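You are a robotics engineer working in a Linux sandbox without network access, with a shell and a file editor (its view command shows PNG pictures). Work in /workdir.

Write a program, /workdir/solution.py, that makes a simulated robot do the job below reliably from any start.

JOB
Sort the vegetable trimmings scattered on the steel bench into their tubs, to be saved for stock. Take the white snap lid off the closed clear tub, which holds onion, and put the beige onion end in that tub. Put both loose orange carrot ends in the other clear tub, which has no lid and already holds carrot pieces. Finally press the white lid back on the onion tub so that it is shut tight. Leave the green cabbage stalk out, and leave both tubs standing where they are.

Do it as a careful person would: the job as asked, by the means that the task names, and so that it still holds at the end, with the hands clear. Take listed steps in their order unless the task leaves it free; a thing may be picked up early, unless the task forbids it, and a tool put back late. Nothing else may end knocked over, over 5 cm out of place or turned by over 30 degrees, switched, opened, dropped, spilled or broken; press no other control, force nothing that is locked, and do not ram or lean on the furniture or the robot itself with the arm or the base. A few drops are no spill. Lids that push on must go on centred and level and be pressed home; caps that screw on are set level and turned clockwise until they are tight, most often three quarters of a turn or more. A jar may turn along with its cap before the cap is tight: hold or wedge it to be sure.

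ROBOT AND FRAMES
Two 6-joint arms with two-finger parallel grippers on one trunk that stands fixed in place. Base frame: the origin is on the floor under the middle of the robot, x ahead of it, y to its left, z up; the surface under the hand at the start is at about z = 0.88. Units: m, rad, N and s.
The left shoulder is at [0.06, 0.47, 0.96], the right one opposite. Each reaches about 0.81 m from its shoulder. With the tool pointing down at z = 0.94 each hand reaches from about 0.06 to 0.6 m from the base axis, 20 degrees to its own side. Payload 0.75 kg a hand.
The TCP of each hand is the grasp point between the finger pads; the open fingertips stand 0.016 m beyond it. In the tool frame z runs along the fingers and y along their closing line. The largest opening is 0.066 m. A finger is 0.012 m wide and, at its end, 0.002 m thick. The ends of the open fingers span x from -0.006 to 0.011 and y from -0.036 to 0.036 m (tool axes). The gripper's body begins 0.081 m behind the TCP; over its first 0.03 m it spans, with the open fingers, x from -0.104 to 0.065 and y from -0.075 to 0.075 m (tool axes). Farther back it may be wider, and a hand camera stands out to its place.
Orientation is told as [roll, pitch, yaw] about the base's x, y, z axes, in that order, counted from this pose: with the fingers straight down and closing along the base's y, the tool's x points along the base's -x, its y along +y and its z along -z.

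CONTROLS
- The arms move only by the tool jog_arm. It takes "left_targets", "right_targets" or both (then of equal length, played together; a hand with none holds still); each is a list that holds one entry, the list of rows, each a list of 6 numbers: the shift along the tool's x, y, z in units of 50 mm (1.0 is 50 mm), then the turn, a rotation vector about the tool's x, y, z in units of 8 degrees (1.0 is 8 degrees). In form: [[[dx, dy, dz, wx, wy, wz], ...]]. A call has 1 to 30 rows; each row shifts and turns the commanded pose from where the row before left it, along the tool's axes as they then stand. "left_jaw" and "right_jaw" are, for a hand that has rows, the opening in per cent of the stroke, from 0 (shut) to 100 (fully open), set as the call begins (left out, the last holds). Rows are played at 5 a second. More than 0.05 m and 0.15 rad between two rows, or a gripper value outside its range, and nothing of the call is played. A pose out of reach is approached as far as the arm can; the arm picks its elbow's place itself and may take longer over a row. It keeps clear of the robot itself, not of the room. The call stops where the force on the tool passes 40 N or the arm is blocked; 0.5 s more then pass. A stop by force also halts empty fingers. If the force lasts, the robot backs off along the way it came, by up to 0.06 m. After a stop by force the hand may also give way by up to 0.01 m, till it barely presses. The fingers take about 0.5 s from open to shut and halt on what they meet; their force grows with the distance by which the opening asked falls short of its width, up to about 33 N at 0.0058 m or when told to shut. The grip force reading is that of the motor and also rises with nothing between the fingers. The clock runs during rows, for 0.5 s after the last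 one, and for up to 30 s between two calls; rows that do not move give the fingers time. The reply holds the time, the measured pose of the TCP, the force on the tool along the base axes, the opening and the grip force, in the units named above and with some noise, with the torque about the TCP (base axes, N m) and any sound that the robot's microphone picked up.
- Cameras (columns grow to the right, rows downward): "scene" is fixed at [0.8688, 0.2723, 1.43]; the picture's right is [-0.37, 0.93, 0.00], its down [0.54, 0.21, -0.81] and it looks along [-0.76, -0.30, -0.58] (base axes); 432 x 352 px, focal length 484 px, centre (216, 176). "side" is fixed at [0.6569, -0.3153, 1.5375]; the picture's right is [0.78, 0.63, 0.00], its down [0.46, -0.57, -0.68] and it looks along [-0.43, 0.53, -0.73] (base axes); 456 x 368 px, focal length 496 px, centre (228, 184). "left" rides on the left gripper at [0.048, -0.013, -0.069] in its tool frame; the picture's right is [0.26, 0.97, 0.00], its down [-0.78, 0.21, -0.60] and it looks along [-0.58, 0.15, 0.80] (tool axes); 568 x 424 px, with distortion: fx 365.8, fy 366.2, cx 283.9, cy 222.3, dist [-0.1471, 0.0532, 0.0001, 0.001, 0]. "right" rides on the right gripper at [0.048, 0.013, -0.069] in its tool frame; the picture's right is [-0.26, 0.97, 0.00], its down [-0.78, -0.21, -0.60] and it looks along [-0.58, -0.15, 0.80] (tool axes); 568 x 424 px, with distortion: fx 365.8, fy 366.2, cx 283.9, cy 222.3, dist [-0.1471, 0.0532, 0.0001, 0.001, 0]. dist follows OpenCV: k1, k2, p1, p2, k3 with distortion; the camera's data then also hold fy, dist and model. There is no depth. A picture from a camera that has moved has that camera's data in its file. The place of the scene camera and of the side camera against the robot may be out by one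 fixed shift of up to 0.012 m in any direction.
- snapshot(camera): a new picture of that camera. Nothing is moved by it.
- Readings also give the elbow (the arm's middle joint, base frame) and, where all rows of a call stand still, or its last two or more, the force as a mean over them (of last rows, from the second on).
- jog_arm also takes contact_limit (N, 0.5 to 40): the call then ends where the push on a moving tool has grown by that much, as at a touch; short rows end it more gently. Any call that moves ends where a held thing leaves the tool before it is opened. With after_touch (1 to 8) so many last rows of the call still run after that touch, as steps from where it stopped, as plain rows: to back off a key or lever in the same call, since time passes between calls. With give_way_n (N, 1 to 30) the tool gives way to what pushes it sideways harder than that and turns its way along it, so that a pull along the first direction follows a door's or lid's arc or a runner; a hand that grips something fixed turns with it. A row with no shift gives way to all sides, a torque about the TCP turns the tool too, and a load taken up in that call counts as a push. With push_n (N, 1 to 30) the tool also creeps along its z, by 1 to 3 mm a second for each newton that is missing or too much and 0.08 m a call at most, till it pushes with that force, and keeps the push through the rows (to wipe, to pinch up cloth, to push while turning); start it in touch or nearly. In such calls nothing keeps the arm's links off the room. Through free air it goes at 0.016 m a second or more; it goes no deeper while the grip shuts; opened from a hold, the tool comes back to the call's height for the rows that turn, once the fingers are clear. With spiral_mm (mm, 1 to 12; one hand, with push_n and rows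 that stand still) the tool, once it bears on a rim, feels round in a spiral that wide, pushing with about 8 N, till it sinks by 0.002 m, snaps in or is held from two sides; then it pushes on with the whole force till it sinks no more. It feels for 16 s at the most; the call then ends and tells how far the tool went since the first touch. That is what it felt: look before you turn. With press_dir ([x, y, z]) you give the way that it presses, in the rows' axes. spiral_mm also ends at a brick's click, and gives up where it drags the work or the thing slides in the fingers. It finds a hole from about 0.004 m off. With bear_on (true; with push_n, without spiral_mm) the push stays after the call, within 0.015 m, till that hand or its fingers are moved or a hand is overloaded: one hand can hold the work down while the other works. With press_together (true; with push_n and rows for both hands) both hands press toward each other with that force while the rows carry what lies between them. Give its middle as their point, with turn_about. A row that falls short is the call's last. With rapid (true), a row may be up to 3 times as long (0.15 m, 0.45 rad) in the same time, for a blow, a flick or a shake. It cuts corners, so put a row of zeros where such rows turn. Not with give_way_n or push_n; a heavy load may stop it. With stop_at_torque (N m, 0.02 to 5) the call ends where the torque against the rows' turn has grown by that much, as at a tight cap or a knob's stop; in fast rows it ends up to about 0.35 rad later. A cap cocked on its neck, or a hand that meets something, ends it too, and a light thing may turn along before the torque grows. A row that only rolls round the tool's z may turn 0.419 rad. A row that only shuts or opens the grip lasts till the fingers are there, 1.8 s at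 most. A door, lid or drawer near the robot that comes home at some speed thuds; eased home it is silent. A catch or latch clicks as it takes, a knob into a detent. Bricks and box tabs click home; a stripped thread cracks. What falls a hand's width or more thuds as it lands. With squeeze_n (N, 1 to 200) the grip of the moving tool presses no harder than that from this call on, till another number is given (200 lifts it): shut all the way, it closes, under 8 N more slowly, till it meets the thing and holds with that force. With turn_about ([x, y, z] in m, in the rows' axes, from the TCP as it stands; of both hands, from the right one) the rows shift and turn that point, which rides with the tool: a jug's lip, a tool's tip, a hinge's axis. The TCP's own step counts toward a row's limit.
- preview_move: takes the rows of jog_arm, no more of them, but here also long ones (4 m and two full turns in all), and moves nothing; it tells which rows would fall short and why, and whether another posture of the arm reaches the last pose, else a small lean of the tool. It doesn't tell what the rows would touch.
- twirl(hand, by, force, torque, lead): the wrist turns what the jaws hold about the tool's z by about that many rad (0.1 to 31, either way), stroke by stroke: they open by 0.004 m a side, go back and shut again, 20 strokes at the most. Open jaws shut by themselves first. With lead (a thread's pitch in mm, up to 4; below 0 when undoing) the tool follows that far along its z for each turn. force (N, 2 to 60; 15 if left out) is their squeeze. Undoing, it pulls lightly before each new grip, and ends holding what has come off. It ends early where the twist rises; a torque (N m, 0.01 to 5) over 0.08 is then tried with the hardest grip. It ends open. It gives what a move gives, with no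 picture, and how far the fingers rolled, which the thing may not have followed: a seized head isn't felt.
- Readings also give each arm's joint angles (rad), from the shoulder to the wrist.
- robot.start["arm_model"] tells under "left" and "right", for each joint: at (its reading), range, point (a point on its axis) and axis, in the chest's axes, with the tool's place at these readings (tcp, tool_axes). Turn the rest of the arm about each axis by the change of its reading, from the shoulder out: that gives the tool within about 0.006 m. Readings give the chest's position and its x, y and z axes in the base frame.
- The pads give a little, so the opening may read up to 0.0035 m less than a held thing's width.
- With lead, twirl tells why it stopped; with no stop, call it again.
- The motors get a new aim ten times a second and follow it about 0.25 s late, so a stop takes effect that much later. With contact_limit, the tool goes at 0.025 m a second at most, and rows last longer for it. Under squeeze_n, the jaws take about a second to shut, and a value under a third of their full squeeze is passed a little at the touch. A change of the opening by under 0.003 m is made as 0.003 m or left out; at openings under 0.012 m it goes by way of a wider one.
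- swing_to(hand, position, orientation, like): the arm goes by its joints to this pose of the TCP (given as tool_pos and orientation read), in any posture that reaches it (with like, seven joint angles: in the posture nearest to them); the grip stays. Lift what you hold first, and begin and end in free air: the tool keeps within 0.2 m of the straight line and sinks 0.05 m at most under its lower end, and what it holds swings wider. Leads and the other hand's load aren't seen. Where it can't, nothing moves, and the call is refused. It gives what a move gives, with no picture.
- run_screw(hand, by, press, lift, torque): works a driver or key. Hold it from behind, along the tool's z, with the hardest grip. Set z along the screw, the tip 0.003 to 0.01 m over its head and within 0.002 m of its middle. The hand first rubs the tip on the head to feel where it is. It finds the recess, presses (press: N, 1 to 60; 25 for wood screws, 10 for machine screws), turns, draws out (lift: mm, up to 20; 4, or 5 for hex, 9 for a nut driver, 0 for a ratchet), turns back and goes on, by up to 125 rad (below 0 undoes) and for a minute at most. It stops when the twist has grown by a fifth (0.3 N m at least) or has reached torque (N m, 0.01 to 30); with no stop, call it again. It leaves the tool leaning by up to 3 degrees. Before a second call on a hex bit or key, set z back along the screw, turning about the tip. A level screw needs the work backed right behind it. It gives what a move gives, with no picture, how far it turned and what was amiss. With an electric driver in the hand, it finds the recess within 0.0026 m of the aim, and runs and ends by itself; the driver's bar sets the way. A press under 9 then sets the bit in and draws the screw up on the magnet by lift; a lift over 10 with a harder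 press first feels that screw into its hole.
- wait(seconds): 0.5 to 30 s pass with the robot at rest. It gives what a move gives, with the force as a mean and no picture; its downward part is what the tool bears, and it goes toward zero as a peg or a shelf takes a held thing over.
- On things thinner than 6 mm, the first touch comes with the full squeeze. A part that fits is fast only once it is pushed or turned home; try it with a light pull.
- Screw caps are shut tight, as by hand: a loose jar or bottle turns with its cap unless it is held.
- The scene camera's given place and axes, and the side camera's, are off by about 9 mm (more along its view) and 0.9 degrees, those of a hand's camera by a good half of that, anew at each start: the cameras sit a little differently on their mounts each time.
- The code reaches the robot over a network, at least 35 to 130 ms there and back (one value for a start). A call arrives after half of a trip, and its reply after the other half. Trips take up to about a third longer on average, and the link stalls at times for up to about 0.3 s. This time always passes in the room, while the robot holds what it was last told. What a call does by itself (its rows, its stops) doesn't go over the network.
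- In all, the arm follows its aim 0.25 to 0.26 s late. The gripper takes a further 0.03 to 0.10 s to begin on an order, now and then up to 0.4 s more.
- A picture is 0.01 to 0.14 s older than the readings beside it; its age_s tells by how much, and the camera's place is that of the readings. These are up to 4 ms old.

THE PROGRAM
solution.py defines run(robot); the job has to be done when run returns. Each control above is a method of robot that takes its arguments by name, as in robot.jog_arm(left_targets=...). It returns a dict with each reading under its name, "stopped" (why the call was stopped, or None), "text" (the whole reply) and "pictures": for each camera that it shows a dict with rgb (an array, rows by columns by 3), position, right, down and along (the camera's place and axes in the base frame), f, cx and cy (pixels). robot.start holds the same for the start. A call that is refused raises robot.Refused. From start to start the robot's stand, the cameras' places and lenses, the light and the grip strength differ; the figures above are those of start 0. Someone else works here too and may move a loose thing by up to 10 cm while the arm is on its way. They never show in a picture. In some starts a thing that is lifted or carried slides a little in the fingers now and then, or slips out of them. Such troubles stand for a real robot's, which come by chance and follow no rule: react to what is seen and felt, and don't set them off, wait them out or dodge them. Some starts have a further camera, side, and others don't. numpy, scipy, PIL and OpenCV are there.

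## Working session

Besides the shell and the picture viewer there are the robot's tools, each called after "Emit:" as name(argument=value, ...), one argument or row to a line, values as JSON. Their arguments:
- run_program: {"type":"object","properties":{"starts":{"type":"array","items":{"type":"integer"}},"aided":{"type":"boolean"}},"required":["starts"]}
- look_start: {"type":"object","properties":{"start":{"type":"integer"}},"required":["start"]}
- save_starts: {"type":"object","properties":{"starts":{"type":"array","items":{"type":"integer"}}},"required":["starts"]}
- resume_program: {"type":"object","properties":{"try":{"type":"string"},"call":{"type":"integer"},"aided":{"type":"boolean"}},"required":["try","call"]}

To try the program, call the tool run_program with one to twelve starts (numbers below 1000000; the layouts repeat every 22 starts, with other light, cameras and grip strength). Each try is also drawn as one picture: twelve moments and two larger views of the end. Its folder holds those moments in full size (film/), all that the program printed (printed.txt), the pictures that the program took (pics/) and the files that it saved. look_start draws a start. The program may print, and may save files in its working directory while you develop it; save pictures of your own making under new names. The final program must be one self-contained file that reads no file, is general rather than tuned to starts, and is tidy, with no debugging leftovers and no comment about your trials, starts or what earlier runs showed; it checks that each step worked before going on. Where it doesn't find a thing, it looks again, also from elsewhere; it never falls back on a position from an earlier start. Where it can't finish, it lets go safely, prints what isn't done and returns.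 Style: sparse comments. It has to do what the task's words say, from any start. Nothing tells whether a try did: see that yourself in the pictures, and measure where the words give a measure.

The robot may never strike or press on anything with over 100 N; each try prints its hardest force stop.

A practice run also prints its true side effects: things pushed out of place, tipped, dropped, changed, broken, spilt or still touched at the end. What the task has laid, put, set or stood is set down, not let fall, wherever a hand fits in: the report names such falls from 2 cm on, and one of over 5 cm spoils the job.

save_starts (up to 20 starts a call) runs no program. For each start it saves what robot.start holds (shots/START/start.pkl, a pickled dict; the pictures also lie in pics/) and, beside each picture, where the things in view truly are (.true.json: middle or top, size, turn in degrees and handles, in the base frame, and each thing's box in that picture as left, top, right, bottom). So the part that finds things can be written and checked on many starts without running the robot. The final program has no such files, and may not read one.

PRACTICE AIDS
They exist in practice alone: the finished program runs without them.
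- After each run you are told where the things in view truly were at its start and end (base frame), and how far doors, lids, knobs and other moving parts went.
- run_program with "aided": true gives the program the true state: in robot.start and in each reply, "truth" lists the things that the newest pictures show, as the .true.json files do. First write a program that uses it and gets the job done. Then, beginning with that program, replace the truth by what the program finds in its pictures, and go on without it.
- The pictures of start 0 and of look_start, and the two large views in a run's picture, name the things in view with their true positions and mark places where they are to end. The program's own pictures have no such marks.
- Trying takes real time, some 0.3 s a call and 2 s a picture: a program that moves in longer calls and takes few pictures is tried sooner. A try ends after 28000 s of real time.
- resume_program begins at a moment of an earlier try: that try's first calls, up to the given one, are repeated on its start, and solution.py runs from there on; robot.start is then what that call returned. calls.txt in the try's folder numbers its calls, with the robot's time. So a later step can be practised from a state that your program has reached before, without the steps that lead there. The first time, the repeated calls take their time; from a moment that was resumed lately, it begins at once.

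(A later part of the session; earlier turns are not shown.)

View /tmp/m_scene.png

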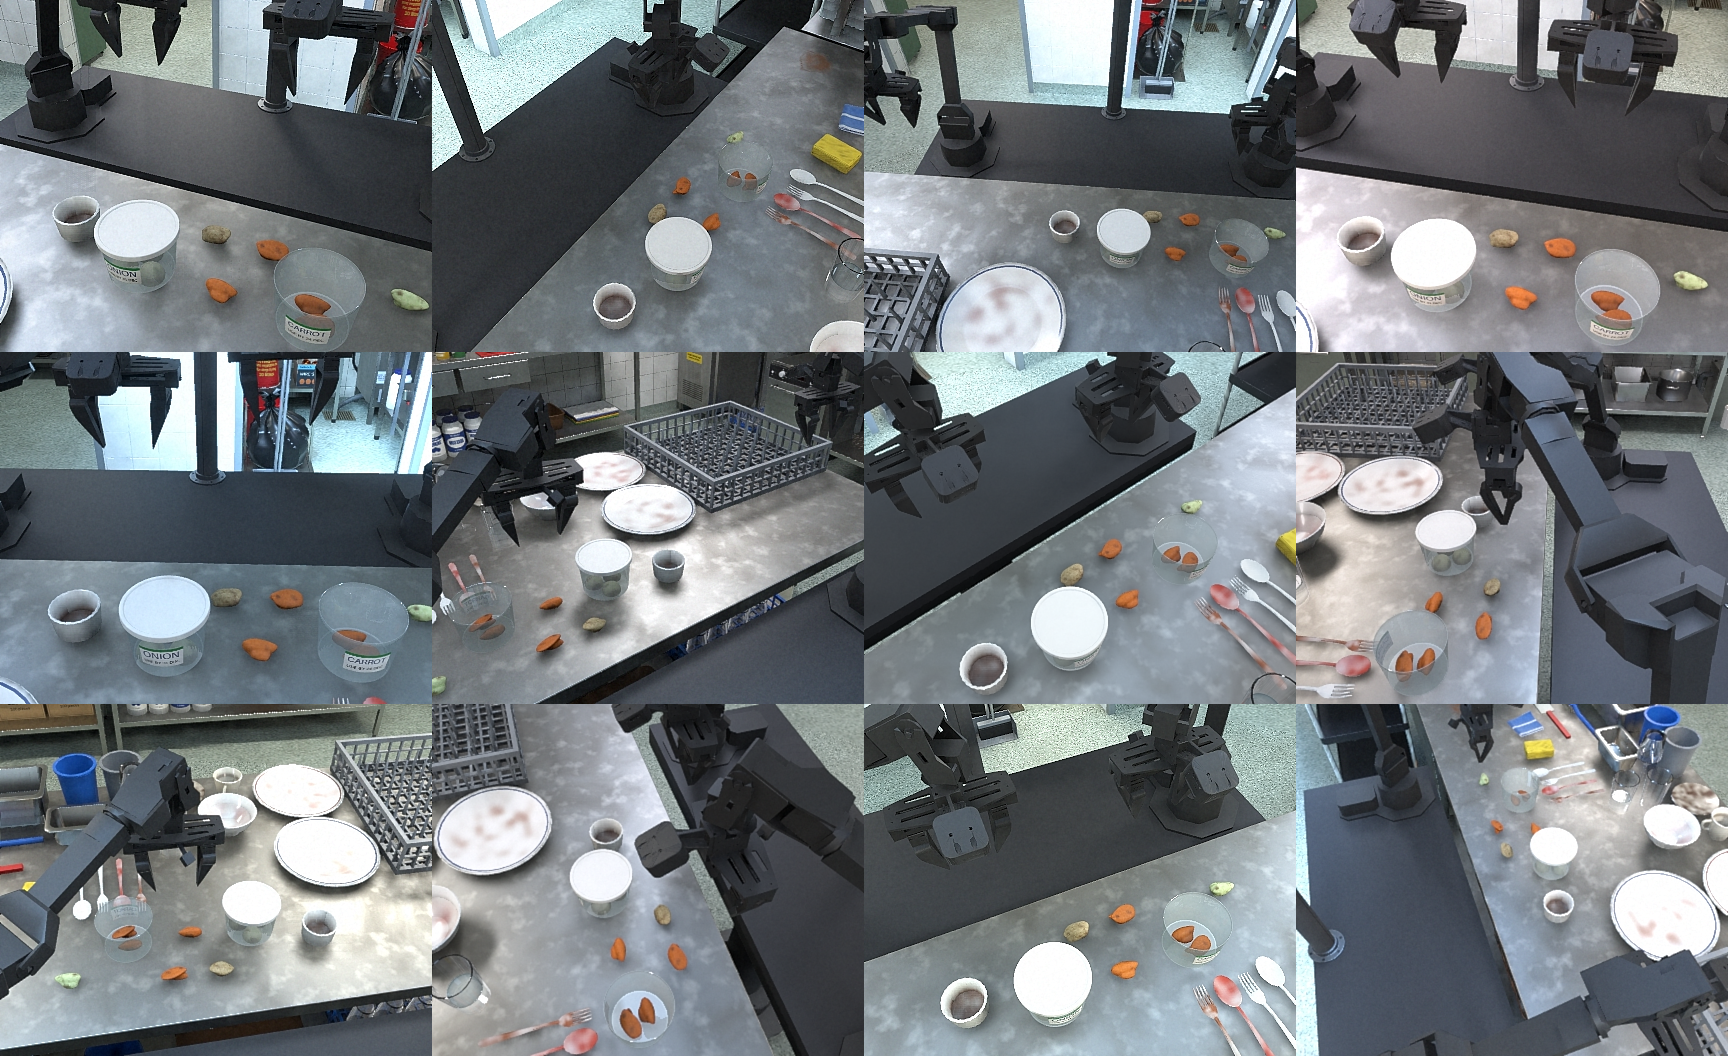

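View /tmp/m_left.png

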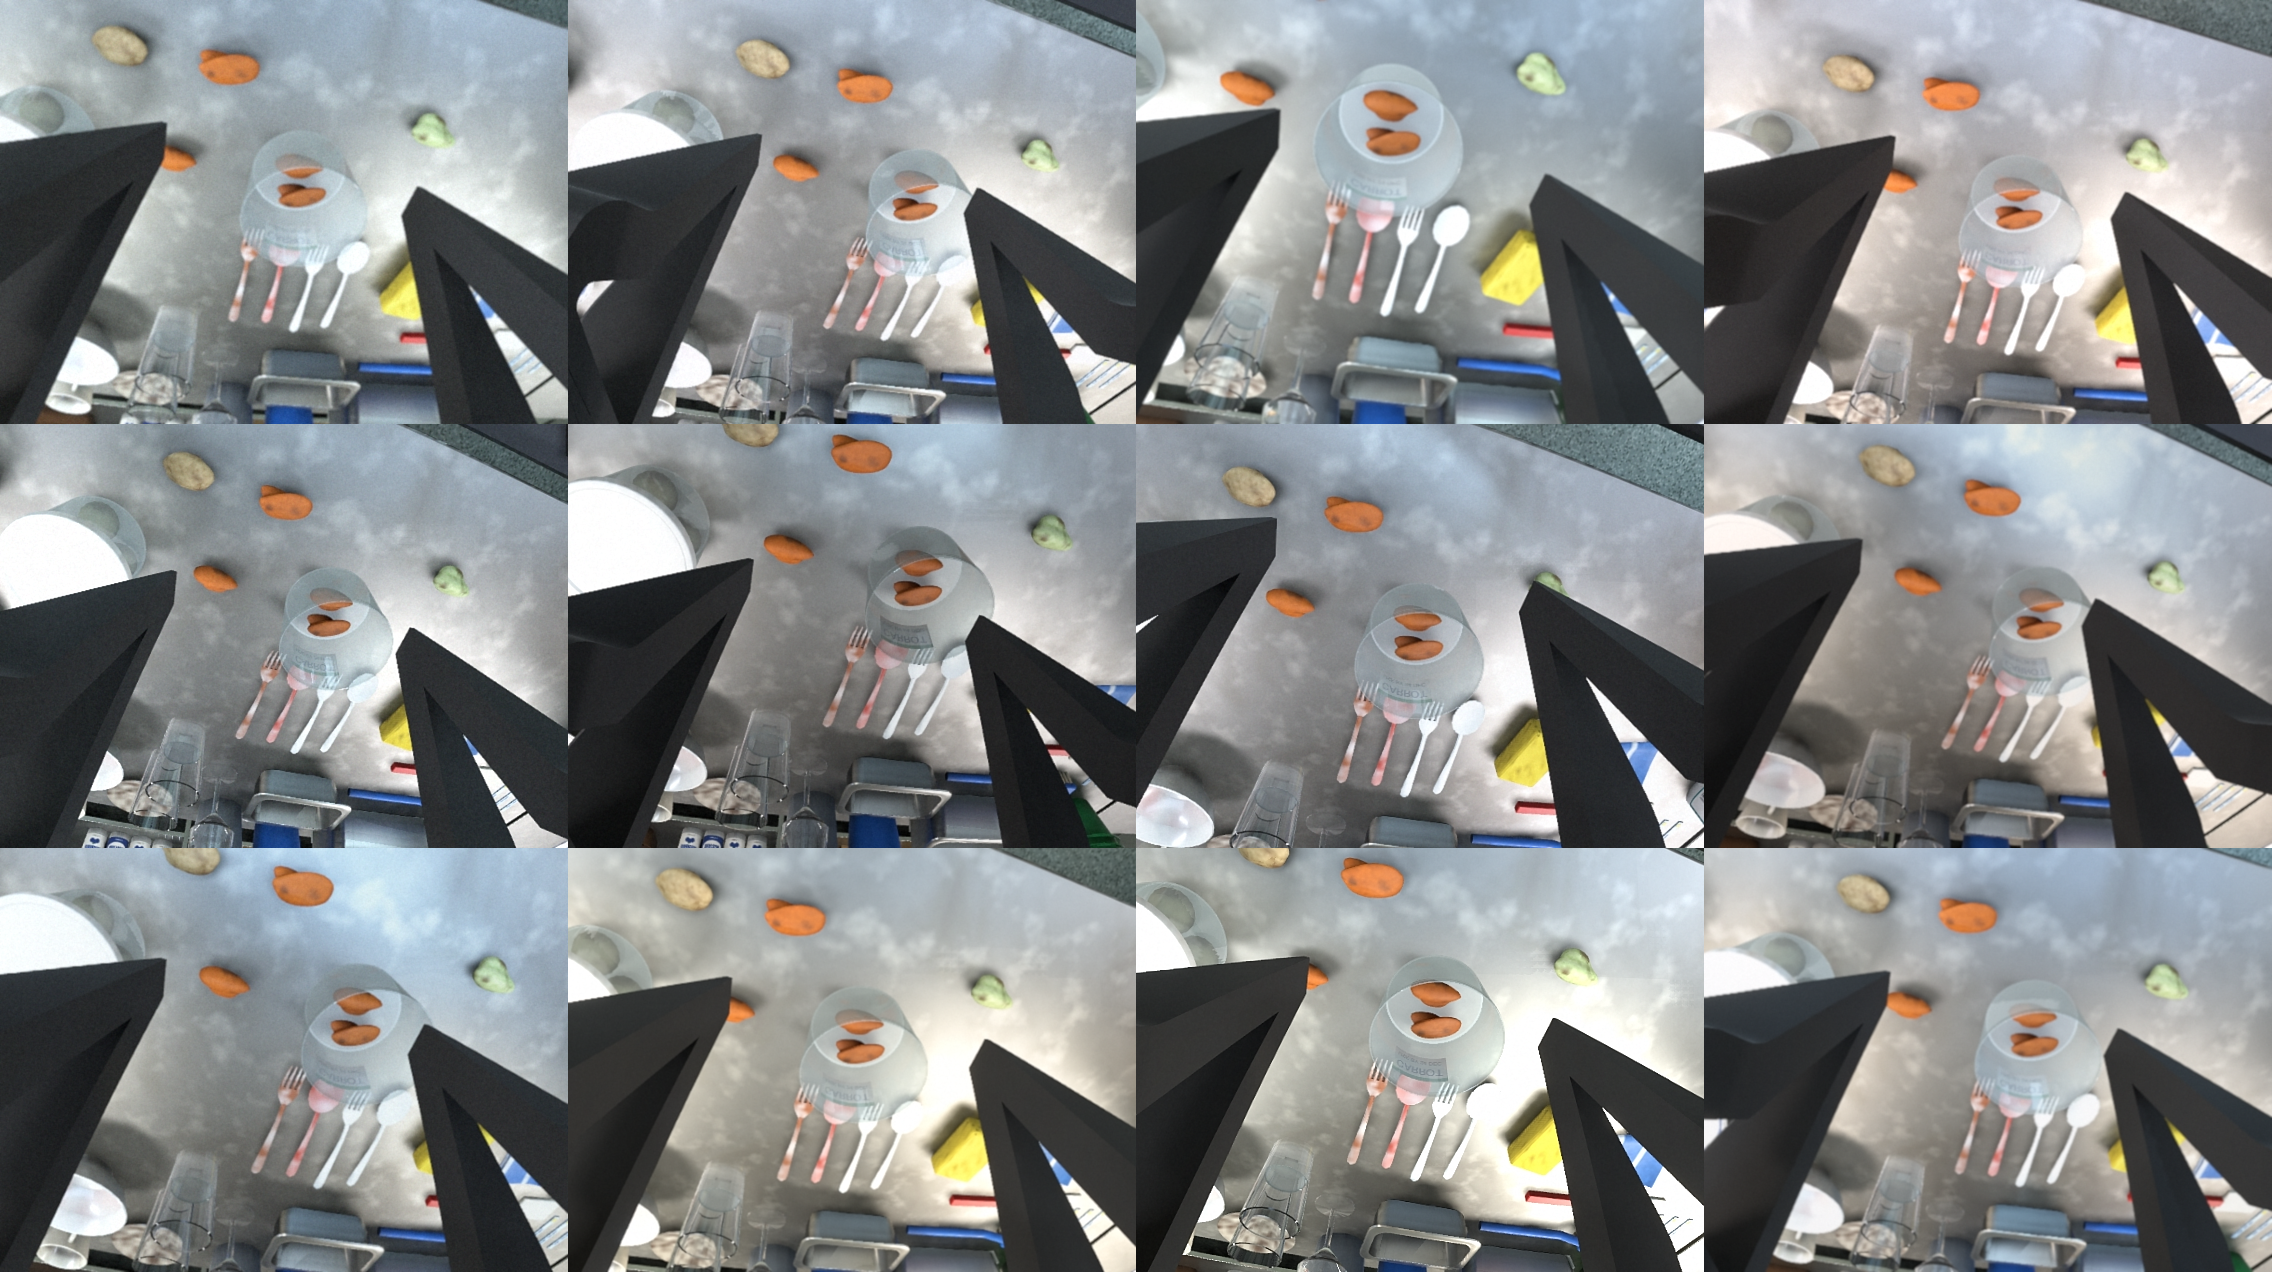

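View /tmp/m_side.png

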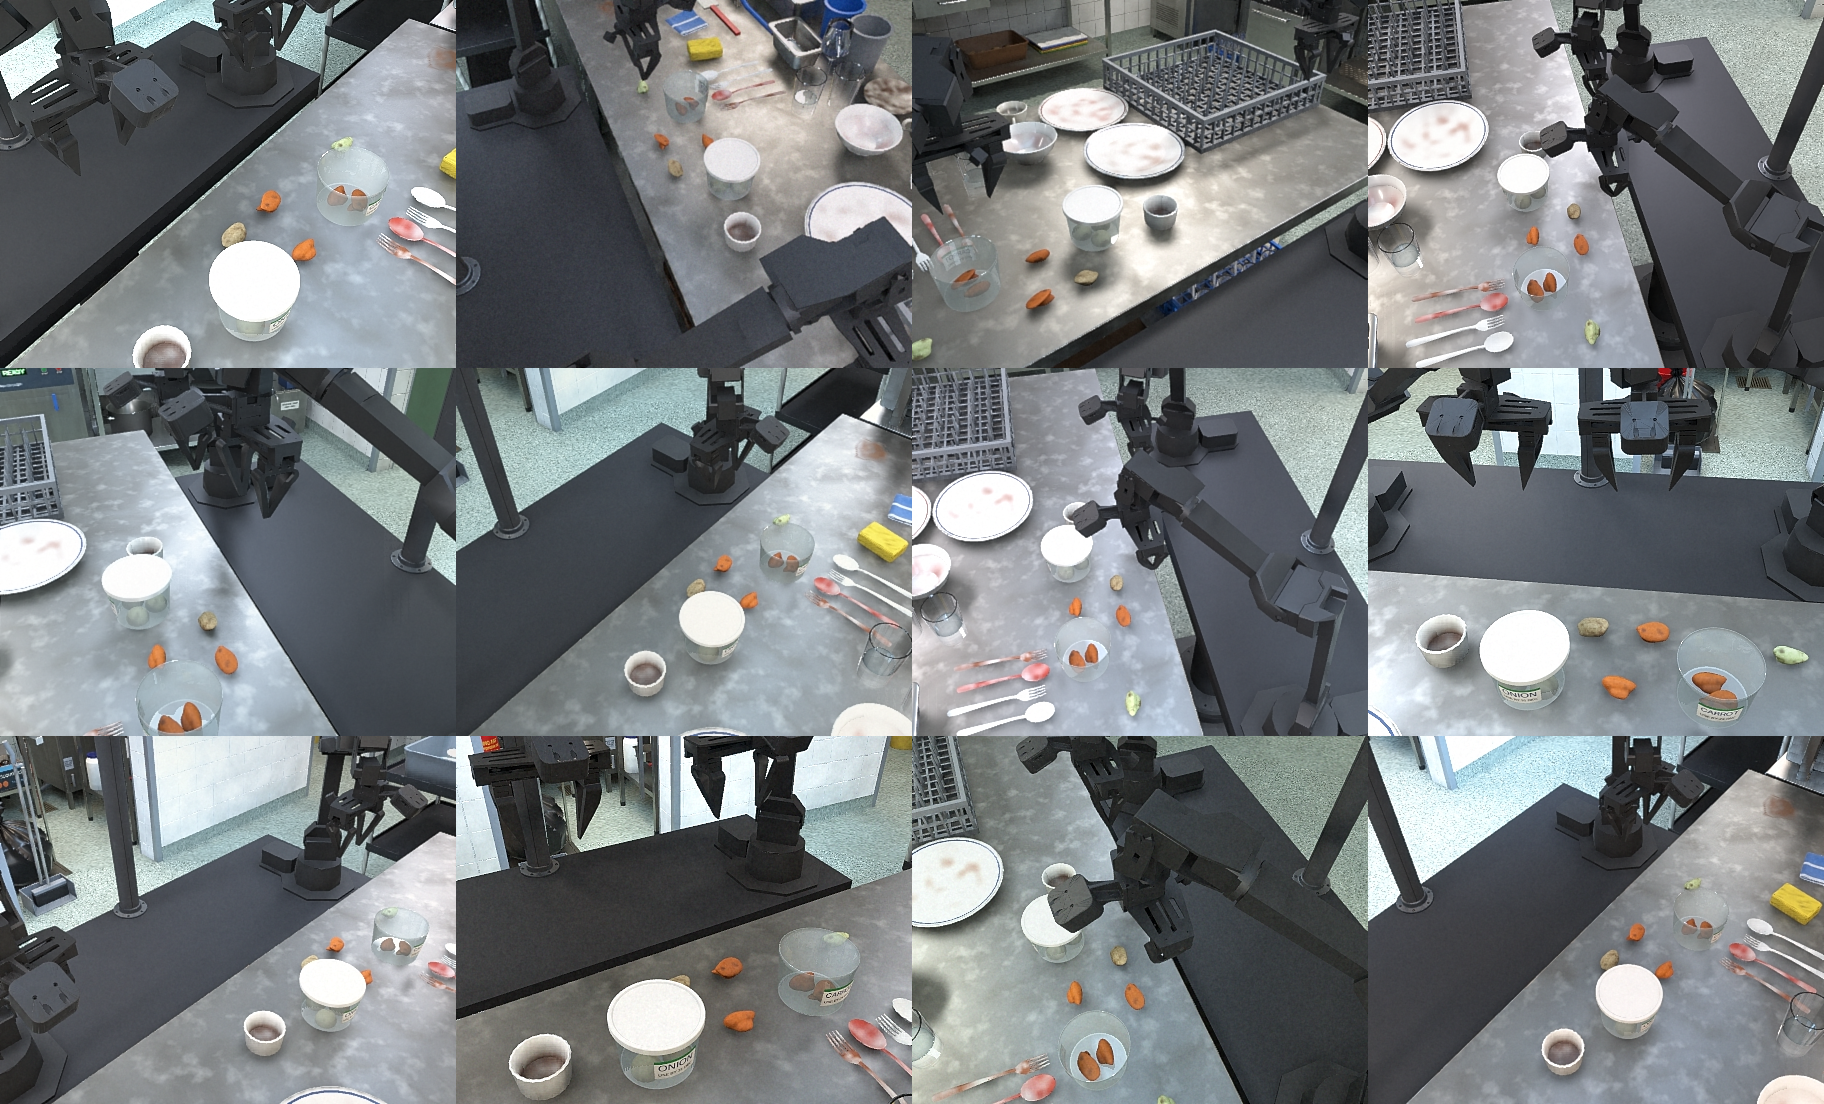

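```bash
mkdir -p /workdir/dev && cd /workdir/dev && cat > lib0.py <<'E'
import numpy as np, cv2, pickle, time
from scipy.spatial.transform import Rotation as Rot
from scipy.optimize import least_squares
np.set_printoptions(precision=4, suppress=True, linewidth=200)
R0 = np.diag([-1., 1., -1.])
UP = np.array([0, 0, 1.])
def unit(v):
    v = np.asarray(v, float); return v / np.linalg.norm(v)
def rotv(v): return Rot.from_rotvec(np.asarray(v, float)).as_matrix()
def logr(R): return Rot.from_matrix(R).as_rotvec()
def from_rpy(o): return Rot.from_euler('xyz', o).as_matrix() @ R0
def to_rpy(R): return Rot.from_matrix(R @ R0).as_euler('xyz')
def aim(az, dip, roll=0.):
    """tool z along azimuth az, dip below level (deg); roll 0: fingers close level, camera below/behind"""
    a, d = np.radians(az), np.radians(dip)
    z = np.array([np.cos(a) * np.cos(d), np.sin(a) * np.cos(d), -np.sin(d)])
    y = np.array([-np.sin(a), np.cos(a), 0])
    R = np.column_stack([np.cross(y, z), y, z])
    return R @ rotv([0, 0, np.radians(roll)])
class Bot:
    def __init__(s, robot):
        s.r = robot; s.last = robot.start; s.log = [('start', {}, robot.start)]
        s.cmd = {h: s.pose(h) for h in ('left', 'right')}
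    def pose(s, h):
        return np.array(s.last[h + '_tool_pos']), from_rpy(s.last[h + '_orientation'])
    def call(s, name, **k):
        r = getattr(s.r, name)(**k)
        s.log.append((name, k, r))
        if 'left_tool_pos' in r: s.last = r
        return r
    def rows(s, h, p, R, step=0.03, turn=0.12, n=None):
        p0, Ra = s.cmd[h]
        w = logr(Ra.T @ R)
        if n is None: n = int(max(1, np.ceil(np.linalg.norm(p - p0) / step), np.ceil(np.linalg.norm(w) / turn)))
        out = []
        for i in range(n):
            Ri = Ra @ rotv(w * i / n)
            out.append(list(Ri.T @ (p - p0) / n / 0.05) + list(np.degrees(w / n) / 8))
        return out
    def move(s, h, p=None, R=None, jaw=None, step=0.03, turn=0.12, hold=0, tag='', **k):
        p = s.cmd[h][0] if p is None else np.asarray(p, float)
        R = s.cmd[h][1] if R is None else R
        rows = s.rows(h, p, R, step, turn) + [[0.] * 6] * hold
        while rows:
            a = {h + '_targets': [rows[:30]]}
            if jaw is not None: a[h + '_jaw'] = jaw
            r = s.call('jog_arm', **a, **k); rows = rows[30:]
            if r['stopped']: break
        s.cmd[h] = (p, R)
        s.show(h, tag)
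        if r['stopped']: s.cmd[h] = s.pose(h)
        return r
    def show(s, h, tag=''):
        r = s.last; pm, Rm = s.pose(h); p, R = s.cmd[h]
        extra = [l for l in r['text'].split('\n') if not l.startswith(('t:', 'left_', 'right_', 'chest'))]
        print(f"#{len(s.log)-1} {tag} t={r['t']} {h} p={pm} err={np.round((pm-p)*1000,1)} rot={np.round(np.degrees(logr(Rm@R.T)),1)} F={r[h+'_contact_force']} T={r[h+'_ft_torque']} w={r[h+'_width']} g={r[h+'_grip_force']} stop={r['stopped']}", extra if extra else '')
    def snap(s, cam):
        return s.call('snapshot', camera=cam)
    def save(s):
        pickle.dump(s.log, open('log.pkl', 'wb'))
def thing(r, name):
    return [t for t in r.get('truth', []) if t['name'] == name]
E
cat > e1.py <<'E'
def run(robot):
    b = Bot(robot)
    print(type(robot.start.get('truth')))
    c = np.array(thing(robot.start, 'food tub lid')[0]['centre'])
    r = b.move('right', b.cmd['right'][0] + [0, -0.05, 0]); print(r['text'], list(r['pictures']), list(r))
    r = b.move('right', hold=2)
    r = b.move('right', hold=2)
    az = 40
    d = np.array([np.cos(np.radians(az)), np.sin(np.radians(az)), 0])
    for roll in (90, -90):
        rows = b.rows('right', c - d * 0.12 + [0, 0, 0.1], aim(az, 20, roll))
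        print(robot.preview_move(right_targets=[rows[:30]])['text'])
    b.move('right', c - d * 0.12 + [0, 0, 0.12], aim(az, 25, 90))
    print(b.last['right_joint angles'])
    r = b.snap('right'); print(r['text'], list(r))
    b.move('right', c - d * 0.10 + [0, 0, 0.03], aim(az, 25, 90))
    b.snap('right')
    b.move('right', c - d * 0.085 + [0, 0, 0.0], aim(az, 25, 90))
    b.snap('right'); b.snap('scene'); b.snap('side')
    b.move('right', jaw=30, hold=3)
    b.snap('right')
    b.move('right', jaw=0, hold=3)
    b.snap('right')
    b.save()
E
cat lib0.py e1.py > ../solution.py
```

```text
(no output)
```

Emit:
run_program(
  starts=[0],
  aided=true,
)

```text
start 0: the program ran to its end; ended at 12 s after 17 calls; force stops 0; side effects: none; picture: runs/003_start0/film.png
truly, at the start (base frame, m): food tub middle [0.45, -0.02, 0.921], turned 90.0 degrees; onion end middle [0.349, 0.059, 0.89], turned 90.0 degrees; carrot end middle [0.352, 0.153, 0.889], turned 91.0 degrees; food tub middle [0.45, 0.24, 0.921], turned 90.0 degrees; carrot end middle [0.455, 0.11, 0.888], turned 91.0 degrees; food tub lid middle [0.45, -0.02, 0.961], turned 90.0 degrees; old carrot piece middle [0.437, 0.238, 0.892], turned 101.0 degrees; ramekin middle [0.41, -0.16, 0.9], turned 90.0 degrees; peeled onion half middle [0.424, -0.02, 0.895], turned 90.0 degrees; old carrot piece middle [0.469, 0.246, 0.893], turned 101.0 degrees; cabbage stalk middle [0.371, 0.36, 0.89], turned 90.0 degrees; peeled onion half middle [0.463, -0.043, 0.895], turned 90.0 degrees; peeled onion half middle [0.463, 0.002, 0.895], turned 90.0 degrees; table spoon middle [0.623, 0.25, 0.885], turned -179.0 degrees; fork middle [0.627, 0.205, 0.885], turned 178.0 degrees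; table spoon middle [0.621, 0.34, 0.885], turned -177.0 degrees
truly, at the end (base frame, m): food tub middle [0.45, -0.02, 0.921], turned 90.0 degrees; onion end middle [0.349, 0.059, 0.89], turned 90.0 degrees; carrot end middle [0.352, 0.153, 0.889], turned 91.0 degrees; food tub middle [0.45, 0.24, 0.921], turned 90.0 degrees; carrot end middle [0.455, 0.11, 0.888], turned 91.0 degrees; food tub lid middle [0.45, -0.02, 0.961], turned 90.0 degrees; ramekin middle [0.41, -0.16, 0.9], turned 90.0 degrees; peeled onion half middle [0.424, -0.02, 0.895], turned 90.0 degrees; peeled onion half middle [0.463, -0.043, 0.895], turned 90.0 degrees; peeled onion half middle [0.463, 0.002, 0.895], turned 90.0 degrees; old carrot piece middle [0.437, 0.238, 0.892], turned 101.0 degrees; old carrot piece middle [0.469, 0.246, 0.893], turned 101.0 degrees; cabbage stalk middle [0.371, 0.36, 0.89], turned 90.0 degrees; dinner plate middle [0.65, -0.26, 0.892], turned 90.0 degrees; table spoon middle [0.623, 0.25, 0.885], turned -179.0 degrees; fork middle [0.627, 0.205, 0.885], turned 178.0 degrees
e', 'left_ft_torque', 'left_width', 'left_grip_force', 'left_joint angles', 'left_elbow', 'right_tool_pos', 'right_orientation', 'right_contact_force', 'right_ft_torque', 'right_width', 'right_grip_force', 'right_joint angles', 'right_elbow', "right joints allow a turn about the tool's z of", 'chest position', 'chest axes', 'truth', 'pictures']
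#2  t=2.1 right p=[ 0.2789 -0.1357  1.1431] err=[ 2.5  2.5 -5. ] rot=[-0.6  0.6  0. ] F=[11.4, 19.4, 13.2] T=[-0.35, 0.2, -0.09] w=0.066 g=0.0 stop=None ["right joints allow a turn about the tool's z of: [1.92, -4.014]"]
#3  t=3.3 right p=[ 0.2789 -0.1358  1.1431] err=[ 2.5  2.4 -5. ] rot=[-0.6  0.6  0. ] F=[10.9, 17.9, 13.0] T=[-0.35, 0.18, -0.11] w=0.066 g=0.0 stop=None ["right joints allow a turn about the tool's z of: [1.92, -4.014]"]
right hand would fall short: row 13 (row 13: joint 6 at its end (1 is at the shoulder); short by 0.008 m and 0.087 rad; another posture of the arm reaches the last pose)
every row is in reach
#4  t=6.5 right p=[ 0.3597 -0.0994  1.0899] err=[ 1.6 -2.3  8.9] rot=[ 1.1 -0.3 -0.7] F=[-0.5, 1.2, 5.9] T=[-0.14, -0.01, -0.4] w=0.066 g=0.0 stop=None ["right joints allow a turn about the tool's z of: [0.175, -5.934]"]
[1.011, -0.147, 0.0, 2.035, -1.182, 0.314, 2.88]
taken ['stopped', 'text', 'taken', 'truth', 'pictures']
#6  t=7.5 right p=[ 0.3615 -0.0935  1.0691] err=[-11.9  -9.2  78.1] rot=[ 0.7 -0.  -0.1] F=[-0.5, 2.7, 5.7] T=[-0.12, 0.0, -0.4] w=0.066 g=0.0 stop=None ['right hand out of reach, approached as far as the arm can: row 2 (row 2: joint 6 at its end (1 is at the shoulder); short by 0.024 m and 0.017 rad)', "right joints allow a turn about the tool's z of: [0.0, -6.109]"]
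#8  t=8.3 right p=[ 0.3635 -0.0929  1.0612] err=[-21.4 -18.3 100.2] rot=[-0.2  0.5  0.2] F=[-3.3, -1.1, 4.0] T=[-0.16, -0.03, -0.43] w=0.066 g=0.1 stop=None ['right hand out of reach, approached as far as the arm can: row 1 (row 1: joint 6 at its end (1 is at the shoulder); short by 0.01 m and 0.017 rad)', "right joints allow a turn about the tool's z of: [0.0, -6.109]"]
#12  t=10.4 right p=[ 0.3634 -0.0929  1.06  ] err=[-21.5 -18.3  99. ] rot=[-0.2  0.6  0.2] F=[-3.0, -3.6, 1.6] T=[0.06, -0.04, 0.04] w=0.0191 g=0.1 stop=None ["right joints allow a turn about the tool's z of: [0.0, -6.109]"]
#14  t=12.0 right p=[ 0.3636 -0.0928  1.0601] err=[-21.3 -18.2  99.1] rot=[-0.2  0.5  0.2] F=[-2.2, -1.0, 3.4] T=[0.11, 0.06, 0.08] w=0.0 g=23.4 stop=None ["right joints allow a turn about the tool's z of: [0.0, -6.109]"]
```

```bash
cd /workdir/runs/003_start0; ls . pics film; cat calls.txt | cut -c1-200; head -30 printed.txt | cut -c1-400
```

```text
.:
calls.txt
film
film.png
log.pkl
pics
printed.txt
solution.py

film:
00_0s.png
01_0s.png
02_6s.png
03_6s.png
04_6s.png
05_6s.png
06_8s.png
07_8s.png
08_8s.png
09_8s.png
10_12s.png
11_12s.png

pics:
000_left.json
000_left.png
000_right.json
000_right.png
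000_scene.json
000_scene.png
000_side.json
000_side.png
008_right.json
008_right.png
010_right.json
010_right.png
012_right.json
012_right.png
013_scene.json
013_scene.png
014_side.json
014_side.png
016_right.json
016_right.png
018_right.json
018_right.png
1 1.0 s jog_arm
2 2.1 s jog_arm
3 3.3 s jog_arm
4 3.3 s preview_move
5 3.4 s preview_move
6 6.5 s jog_arm
7 6.5 s snapshot
8 7.5 s jog_arm
9 7.5 s snapshot
10 8.3 s jog_arm
11 8.3 s snapshot
12 8.4 s snapshot
13 8.4 s snapshot
14 10.4 s jog_arm
15 10.5 s snapshot
16 12.0 s jog_arm
17 12.1 s snapshot
<class 'list'>
#1  t=1.0 right p=[ 0.2782 -0.1343  1.1435] err=[ 1.8  3.9 -4.6] rot=[-0.5  0.5 -0.1] F=[11.9, 18.2, 15.0] T=[-0.37, 0.12, -0.04] w=0.066 g=0.1 stop=None ["right joints allow a turn about the tool's z of: [1.92, -4.014]"]
t: 1.0
left_tool_pos: [0.3001, 0.1897, 1.1491]
left_orientation: [0.009, 0.007, 0.0]
left_contact_force: [2.8, -4.3, 5.1]
left_ft_torque: [0.15, 0.26, -0.05]
left_width: 0.066
left_grip_force: 0.1
left_joint angles: [0.862, 0.093, 0.0, 1.155, 0.0, 1.906, 0.862]
left_elbow: [0.116, 0.404, 1.2528]
right_tool_pos: [0.2782, -0.1343, 1.1435]
right_orientation: [-0.019, 0.016, 0.0]
right_contact_force: [11.9, 18.2, 15.0]
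right_ft_torque: [-0.37, 0.12, -0.04]
right_width: 0.066
right_grip_force: 0.1
right_joint angles: [0.993, 0.222, 0.0, 0.997, 0.003, 1.95, 0.993]
right_elbow: [0.1279, -0.3659, 1.2402]
right joints allow a turn about the tool's z of: [1.92, -4.014]
chest position: [0.0, -0.0001, 0.9601]
chest axes: [[1.0, 0.0, 0.0], [0.0, 1.0, 0.0], [0.0, 0.0, 1.0]] [] ['stopped', 'text', 't', 'left_tool_pos', 'left_orientation', 'left_contact_force', 'left_ft_torque', 'left_width', 'left_grip_force', 'left_joint angles', 'left_elbow', 'right_tool_pos', 'right_orientation', 'right_contact_force', 'right_ft_torque', 'right_width', 'right_grip_force', 'right_joint angles', 'right_elbow', "right joi
#2  t=2.1 right p=[ 0.2789 -0.1357  1.1431] err=[ 2.5  2.5 -5. ] rot=[-0.6  0.6  0. ] F=[11.4, 19.4, 13.2] T=[-0.35, 0.2, -0.09] w=0.066 g=0.0 stop=None ["right joints allow a turn about the tool's z of: [1.92, -4.014]"]
#3  t=3.3 right p=[ 0.2789 -0.1358  1.1431] err=[ 2.5  2.4 -5. ] rot=[-0.6  0.6  0. ] F=[10.9, 17.9, 13.0] T=[-0.35, 0.18, -0.11] w=0.066 g=0.0 stop=None ["right joints allow a turn about the tool's z of: [1.92, -4.014]"]
right hand would fall short: row 13 (row 13: joint 6 at its end (1 is at the shoulder); short by 0.008 m and 0.087 rad; another posture of the arm reaches the last pose)
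every row is in reach
#4  t=6.5 right p=[ 0.3597 -0.0994  1.0899] err=[ 1.6 -2.3  8.9] rot=[ 1.1 -0.3 -0.7] F=[-0.5, 1.2, 5.9] T=[-0.14, -0.01, -0.4] w=0.066 g=0.0 stop=None ["right joints allow a turn about the tool's z of: [0.175, -5.934]"]
[1.011, -0.147, 0.0, 2.035, -1.182, 0.314, 2.88]
taken ['stopped', 'text', 'taken', 'truth', 'pictures']
#6  t=7.5 right p=[ 0.3615 -0.0935  1.0691] err=[-11.9  -9.2  78.1] rot=[ 0.7 -0.  -0.1] F=[-0.5, 2.7, 5.7] T=[-0.12, 0.0, -0.4] w=0.066 g=0.0 stop=None ['right hand out of reach, approached as far as the arm can: row 2 (row 2: joint 6 at its end (1 is at the shoulder); short by 0.024 m and 0.017 rad)', "right joints allow a turn about the tool's z of: [0.0, -6.109]"]
```

View /workdir/runs/003_start0/film.png

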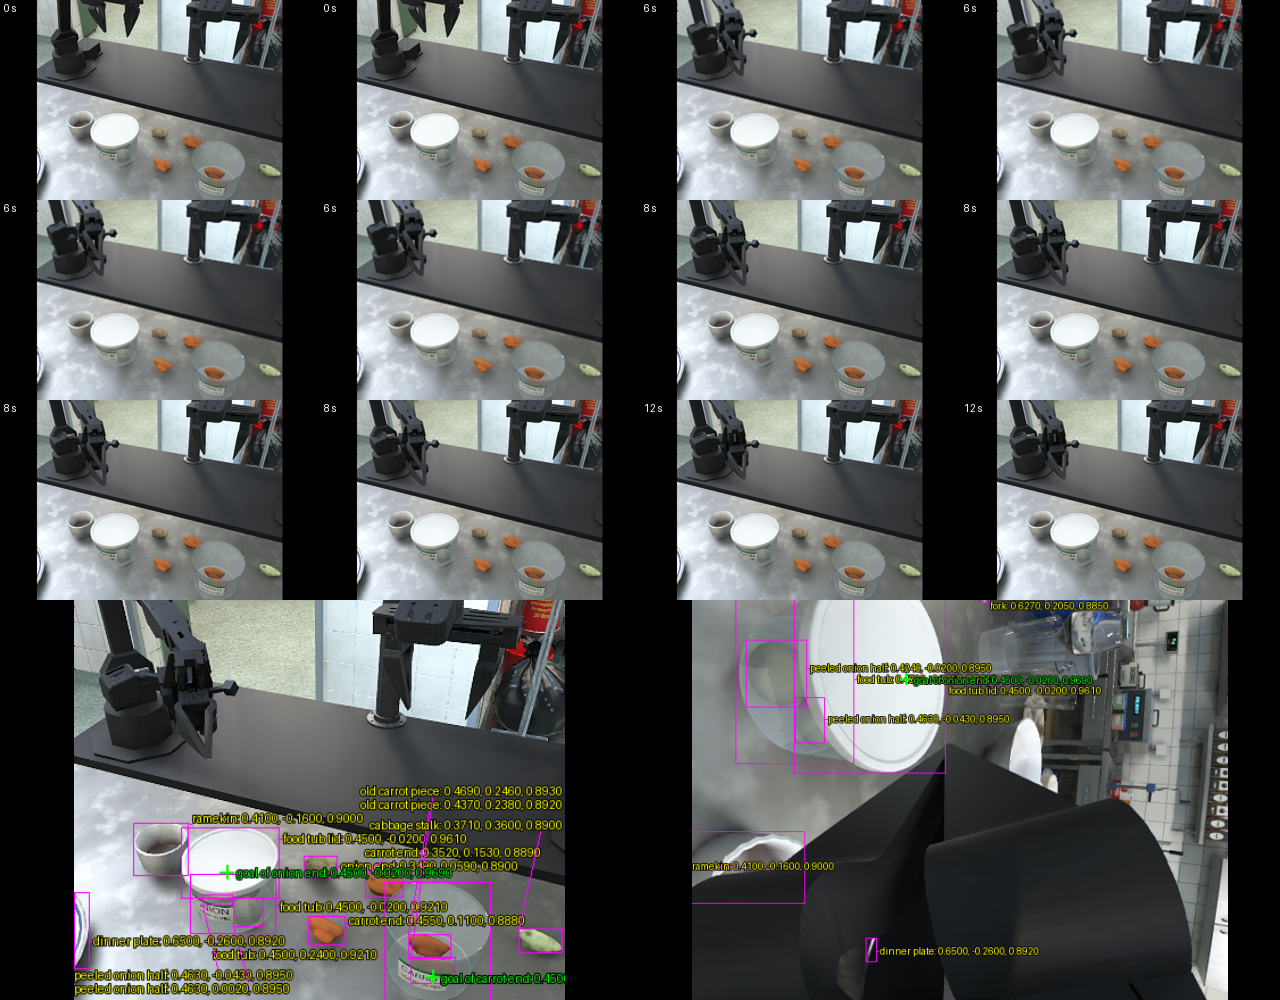

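```bash
cd /workdir/dev && cat > kin.py <<'E'
class Chain:
    def __init__(s, model, chest):
        k = [i for i, a in enumerate(model['axis']) if any(a)]
        s.k = k
        s.q0 = np.array(model['at'])[k]; s.lim = np.array(model['range'])[k]
        s.pt = np.array(model['point'])[k] + chest; s.ax = np.array([unit(model['axis'][i]) for i in k])
        s.p0 = np.array(model['tcp']) + chest
        u, _, v = np.linalg.svd(np.array(model['tool_axes']).T); s.R0 = u @ v
    def fk(s, q):
        R, t = np.eye(3), np.zeros(3); A, P = [], []
        Rs = Rot.from_rotvec(s.ax * (q - s.q0)[:, None]).as_matrix()
        for a, c, Ri in zip(s.ax, s.pt, Rs):
            A.append(R @ a); P.append(R @ c + t)
            t = R @ (c - Ri @ c) + t; R = R @ Ri
        p = R @ s.p0 + t; A = np.array(A); P = np.array(P)
        return p, R @ s.R0, np.vstack([np.cross(A, p - P).T, A.T]), P
    def ik(s, p, R, q, it=60, margin=0.03):
        q = np.array(q, float)
        for _ in range(it):
            pc, Rc, J, _ = s.fk(q)
            e = np.r_[p - pc, 0.3 * logr(R @ Rc.T)]
            if np.linalg.norm(e) < 1e-5: break
            J[3:] *= 0.3
            dq = np.linalg.solve(J.T @ J + 1e-5 * np.eye(6), J.T @ e)
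            q = np.clip(q + dq * min(1, 0.4 / max(np.abs(dq).max(), 1e-9)), s.lim[:, 0] + margin, s.lim[:, 1] - margin)
        return q, np.linalg.norm(e)
E
cat lib0.py kin.py > /tmp/l.py; cd /tmp; python3 - <<'E'
from l import *
L=pickle.load(open('/workdir/runs/003_start0/log.pkl','rb'))
st=L[0][2]
C={h:Chain(st['arm_model'][h],np.array(st['chest position'])) for h in('left','right')}
for n,k,r in L:
    if 'right_tool_pos' in r:
        q=np.array(r['right_joint angles'])[C['right'].k]
        p,R,J,P=C['right'].fk(q)
        print(q,(p-r['right_tool_pos'])*1000,np.degrees(logr(R@from_rpy(r['right_orientation']).T)))
c=np.array([.45,-.02,.961])
for h,azs in(('right',(0,20,49,70,90,110)),('left',(-110,-90,-70,-50,-20,0))):
  for az in azs:
    for dip in (0,15,30):
        d=np.array([np.cos(np.radians(az)),np.sin(np.radians(az)),0])
        out=[]
        for roll in (90,-90):
            best=None
            for s4,s5 in((0,-.5),(1.5,1),(-1.5,1),(1.5,-1),(-1.5,-1)):
              for s6 in(-1.5,0,1.5):
                q,e=C[h].ik(c-d*.07,aim(az,dip,roll),[.9,0,1.8,s4,s5,s6],it=25)
                if e<1e-3 and (best is None or abs(q[3])<abs(best[3])-.01): best=q
            out.append(None if best is None else np.round(best,2))
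        print(h,az,dip,*out)
E
cd /workdir/runs/003_start0; python3 -c "
from PIL import Image
a=[Image.open(f'pics/{n}_right.png') for n in ('008','016')]
M=Image.new('RGB',(1136,424));[M.paste(i,(568*k,0)) for k,i in enumerate(a)];M.resize((1704,636),Image.LANCZOS).save('/tmp/v.png')"
```

```text
[1.056 0.41  0.688 0.002 2.056 1.052] [-0.5727  0.1754  0.2227] [ 0.0039 -0.0063  0.128 ]
[0.993 0.222 0.997 0.003 1.95  0.993] [ 0.057  -0.2149 -0.213 ] [-0.1413  0.0296  0.0166]
[0.99  0.22  1.002 0.003 1.948 0.99 ] [ 0.1157  0.1529 -0.4048] [-0.0716  0.0075 -0.1002]
[0.99  0.218 1.002 0.003 1.948 0.99 ] [-0.0851 -0.053   0.3945] [ 0.0243 -0.0553 -0.1002]
[ 1.011 -0.147  2.035 -1.182  0.314  2.88 ] [ 0.0143 -0.0076  0.5787] [ 0.0072 -0.0339  0.0627]
[ 1.011 -0.105  2.061 -1.358  0.288  3.063] [-0.2114 -0.3186 -0.2683] [-0.0081  0.082  -0.0827]
[ 1.004 -0.089  2.061 -1.351  0.276  3.047] [-0.2972  0.1875 -0.1982] [-0.0671 -0.0377  0.0785]
[ 1.002 -0.087  2.061 -1.349  0.276  3.049] [ 0.6223 -0.2726 -0.0587] [-0.0419  0.0183 -0.1307]
[ 1.002 -0.087  2.061 -1.358  0.276  3.056] [ 0.6127 -0.2714  0.2812] [-0.0074  0.0139 -0.1011]
right 0 0 [ 1.31  0.69  1.58  1.4  -1.37  0.72] [ 1.31  0.69  1.58  1.4  -1.37 -2.43]
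right 0 15 [ 1.3   0.59  1.56 -1.49  1.2  -2.62] [ 1.3   0.59  1.56 -1.49  1.2   0.53]
right 0 30 [ 1.25  0.53  1.49 -1.18  1.1  -2.88] [ 1.26  0.53  1.49 -1.18  1.1   0.26]
right 20 0 [ 1.21  0.5   1.97  0.98 -1.15  1.03] [ 1.21  0.5   1.97  0.98 -1.15 -2.12]
right 20 15 [ 1.19  0.38  1.94  1.24 -0.87  0.77] [ 1.19  0.38  1.93  1.24 -0.87 -2.38]
right 20 30 [ 1.16  0.32  1.84 -1.43  0.68 -2.84] [ 1.16  0.32  1.84 -1.43  0.68  0.3 ]
right 49 0 [ 0.86  0.38  2.2   0.   -1.02  1.57] [ 0.86  0.38  2.2   0.   -1.02 -1.57]
right 49 15 [ 0.86  0.25  2.16  0.   -0.58  1.57] [ 0.86  0.25  2.16  0.01 -0.58 -1.58]
right 49 30 [ 0.86  0.19  2.04  0.01 -0.13  1.56] [ 0.86  0.19  2.04  0.03 -0.13 -1.6 ]
right 70 0 [ 0.58  0.44  2.08 -0.74 -1.09  1.97] [ 0.58  0.44  2.08 -0.74 -1.09 -1.17]
right 70 15 [ 0.59  0.32  2.04 -0.99 -0.75  2.22] [ 0.59  0.32  2.04 -0.99 -0.75 -0.92]
right 70 30 [ 0.63  0.26  1.93 -1.55 -0.51  2.79] [ 0.63  0.26  1.93 -1.55 -0.51 -0.35]
right 90 0 [ 0.43  0.6   1.76 -1.25 -1.27  2.3 ] [ 0.43  0.6   1.76 -1.25 -1.27 -0.84]
right 90 15 [ 0.45  0.5   1.73 -1.51 -1.06  2.53] [ 0.45  0.49  1.73 -1.51 -1.06 -0.61]
right 90 30 [ 0.49  0.43  1.65  1.27  0.93 -0.28] [0.49 0.43 1.65 1.27 0.93 2.86]
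right 110 0 [ 0.39  0.84  1.27 -1.55 -1.54  2.6 ] [ 0.39  0.84  1.27 -1.55 -1.54 -0.54]
right 110 15 [ 0.4   0.75  1.25  1.35  1.42 -0.41] [0.4  0.75 1.25 1.35 1.42 2.73]
right 110 30 [ 0.44  0.69  1.19  1.09  1.34 -0.23] [0.44 0.69 1.19 1.09 1.34 2.91]
left -110 0 [ 0.46  0.9   1.16 -1.52 -1.48 -0.49] [ 0.46  0.9   1.16 -1.52 -1.48  2.65]
left -110 15 [0.47 0.81 1.13 1.37 1.37 2.8 ] [ 0.47  0.81  1.13  1.37  1.37 -0.34]
left -110 30 [0.5  0.76 1.06 1.09 1.31 2.99] [ 0.5   0.76  1.06  1.09  1.31 -0.15]
left -90 0 [ 0.51  0.64  1.67 -1.2  -1.2  -0.82] [ 0.51  0.64  1.67 -1.21 -1.2   2.33]
left -90 15 [ 0.53  0.54  1.64 -1.49 -0.99 -0.57] [ 0.53  0.54  1.64 -1.49 -0.99  2.57]
left -90 30 [0.56 0.49 1.55 1.26 0.88 2.94] [ 0.56  0.49  1.55  1.26  0.88 -0.2 ]
left -70 0 [ 0.67  0.49  1.98 -0.66 -1.01 -1.18] [ 0.67  0.49  1.98 -0.66 -1.01  1.96]
left -70 15 [ 0.68  0.38  1.94 -0.93 -0.67 -0.92] [ 0.68  0.38  1.94 -0.93 -0.67  2.22]
left -70 30 [0.71 0.33 1.83 1.56 0.44 2.88] [ 0.71  0.33  1.83  1.56  0.44 -0.26]
left -50 0 [ 0.92  0.44  2.08  0.06 -0.95 -1.6 ] [ 0.92  0.44  2.08  0.05 -0.95  1.54]
left -50 15 [ 0.92  0.32  2.04  0.09 -0.53 -1.64] [ 0.92  0.32  2.04  0.08 -0.53  1.51]
left -50 30 [ 0.91  0.27  1.91  0.4  -0.1  -1.95] [ 0.91  0.27  1.91  0.39 -0.09  1.21]
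left -20 0 [ 1.24  0.58  1.8   1.04 -1.12 -2.21] [ 1.24  0.58  1.8   1.04 -1.12  0.93]
left -20 15 [ 1.23  0.47  1.77  1.33 -0.87 -2.48] [ 1.23  0.47  1.77  1.33 -0.87  0.67]
left -20 30 [ 1.19  0.42  1.67 -1.34  0.73  0.21] [ 1.19  0.42  1.67 -1.34  0.73 -2.93]
left 0 0 [ 1.33  0.79  1.37  1.44 -1.37 -2.54] [ 1.33  0.79  1.37  1.43 -1.37  0.6 ]
left 0 15 [ 1.32  0.7   1.34 -1.44  1.23  0.42] [ 1.32  0.7   1.34 -1.44  1.23 -2.72]
left 0 30 [ 1.28  0.65  1.27 -1.14  1.16  0.17] [ 1.28  0.65  1.27 -1.14  1.15 -2.97]
```

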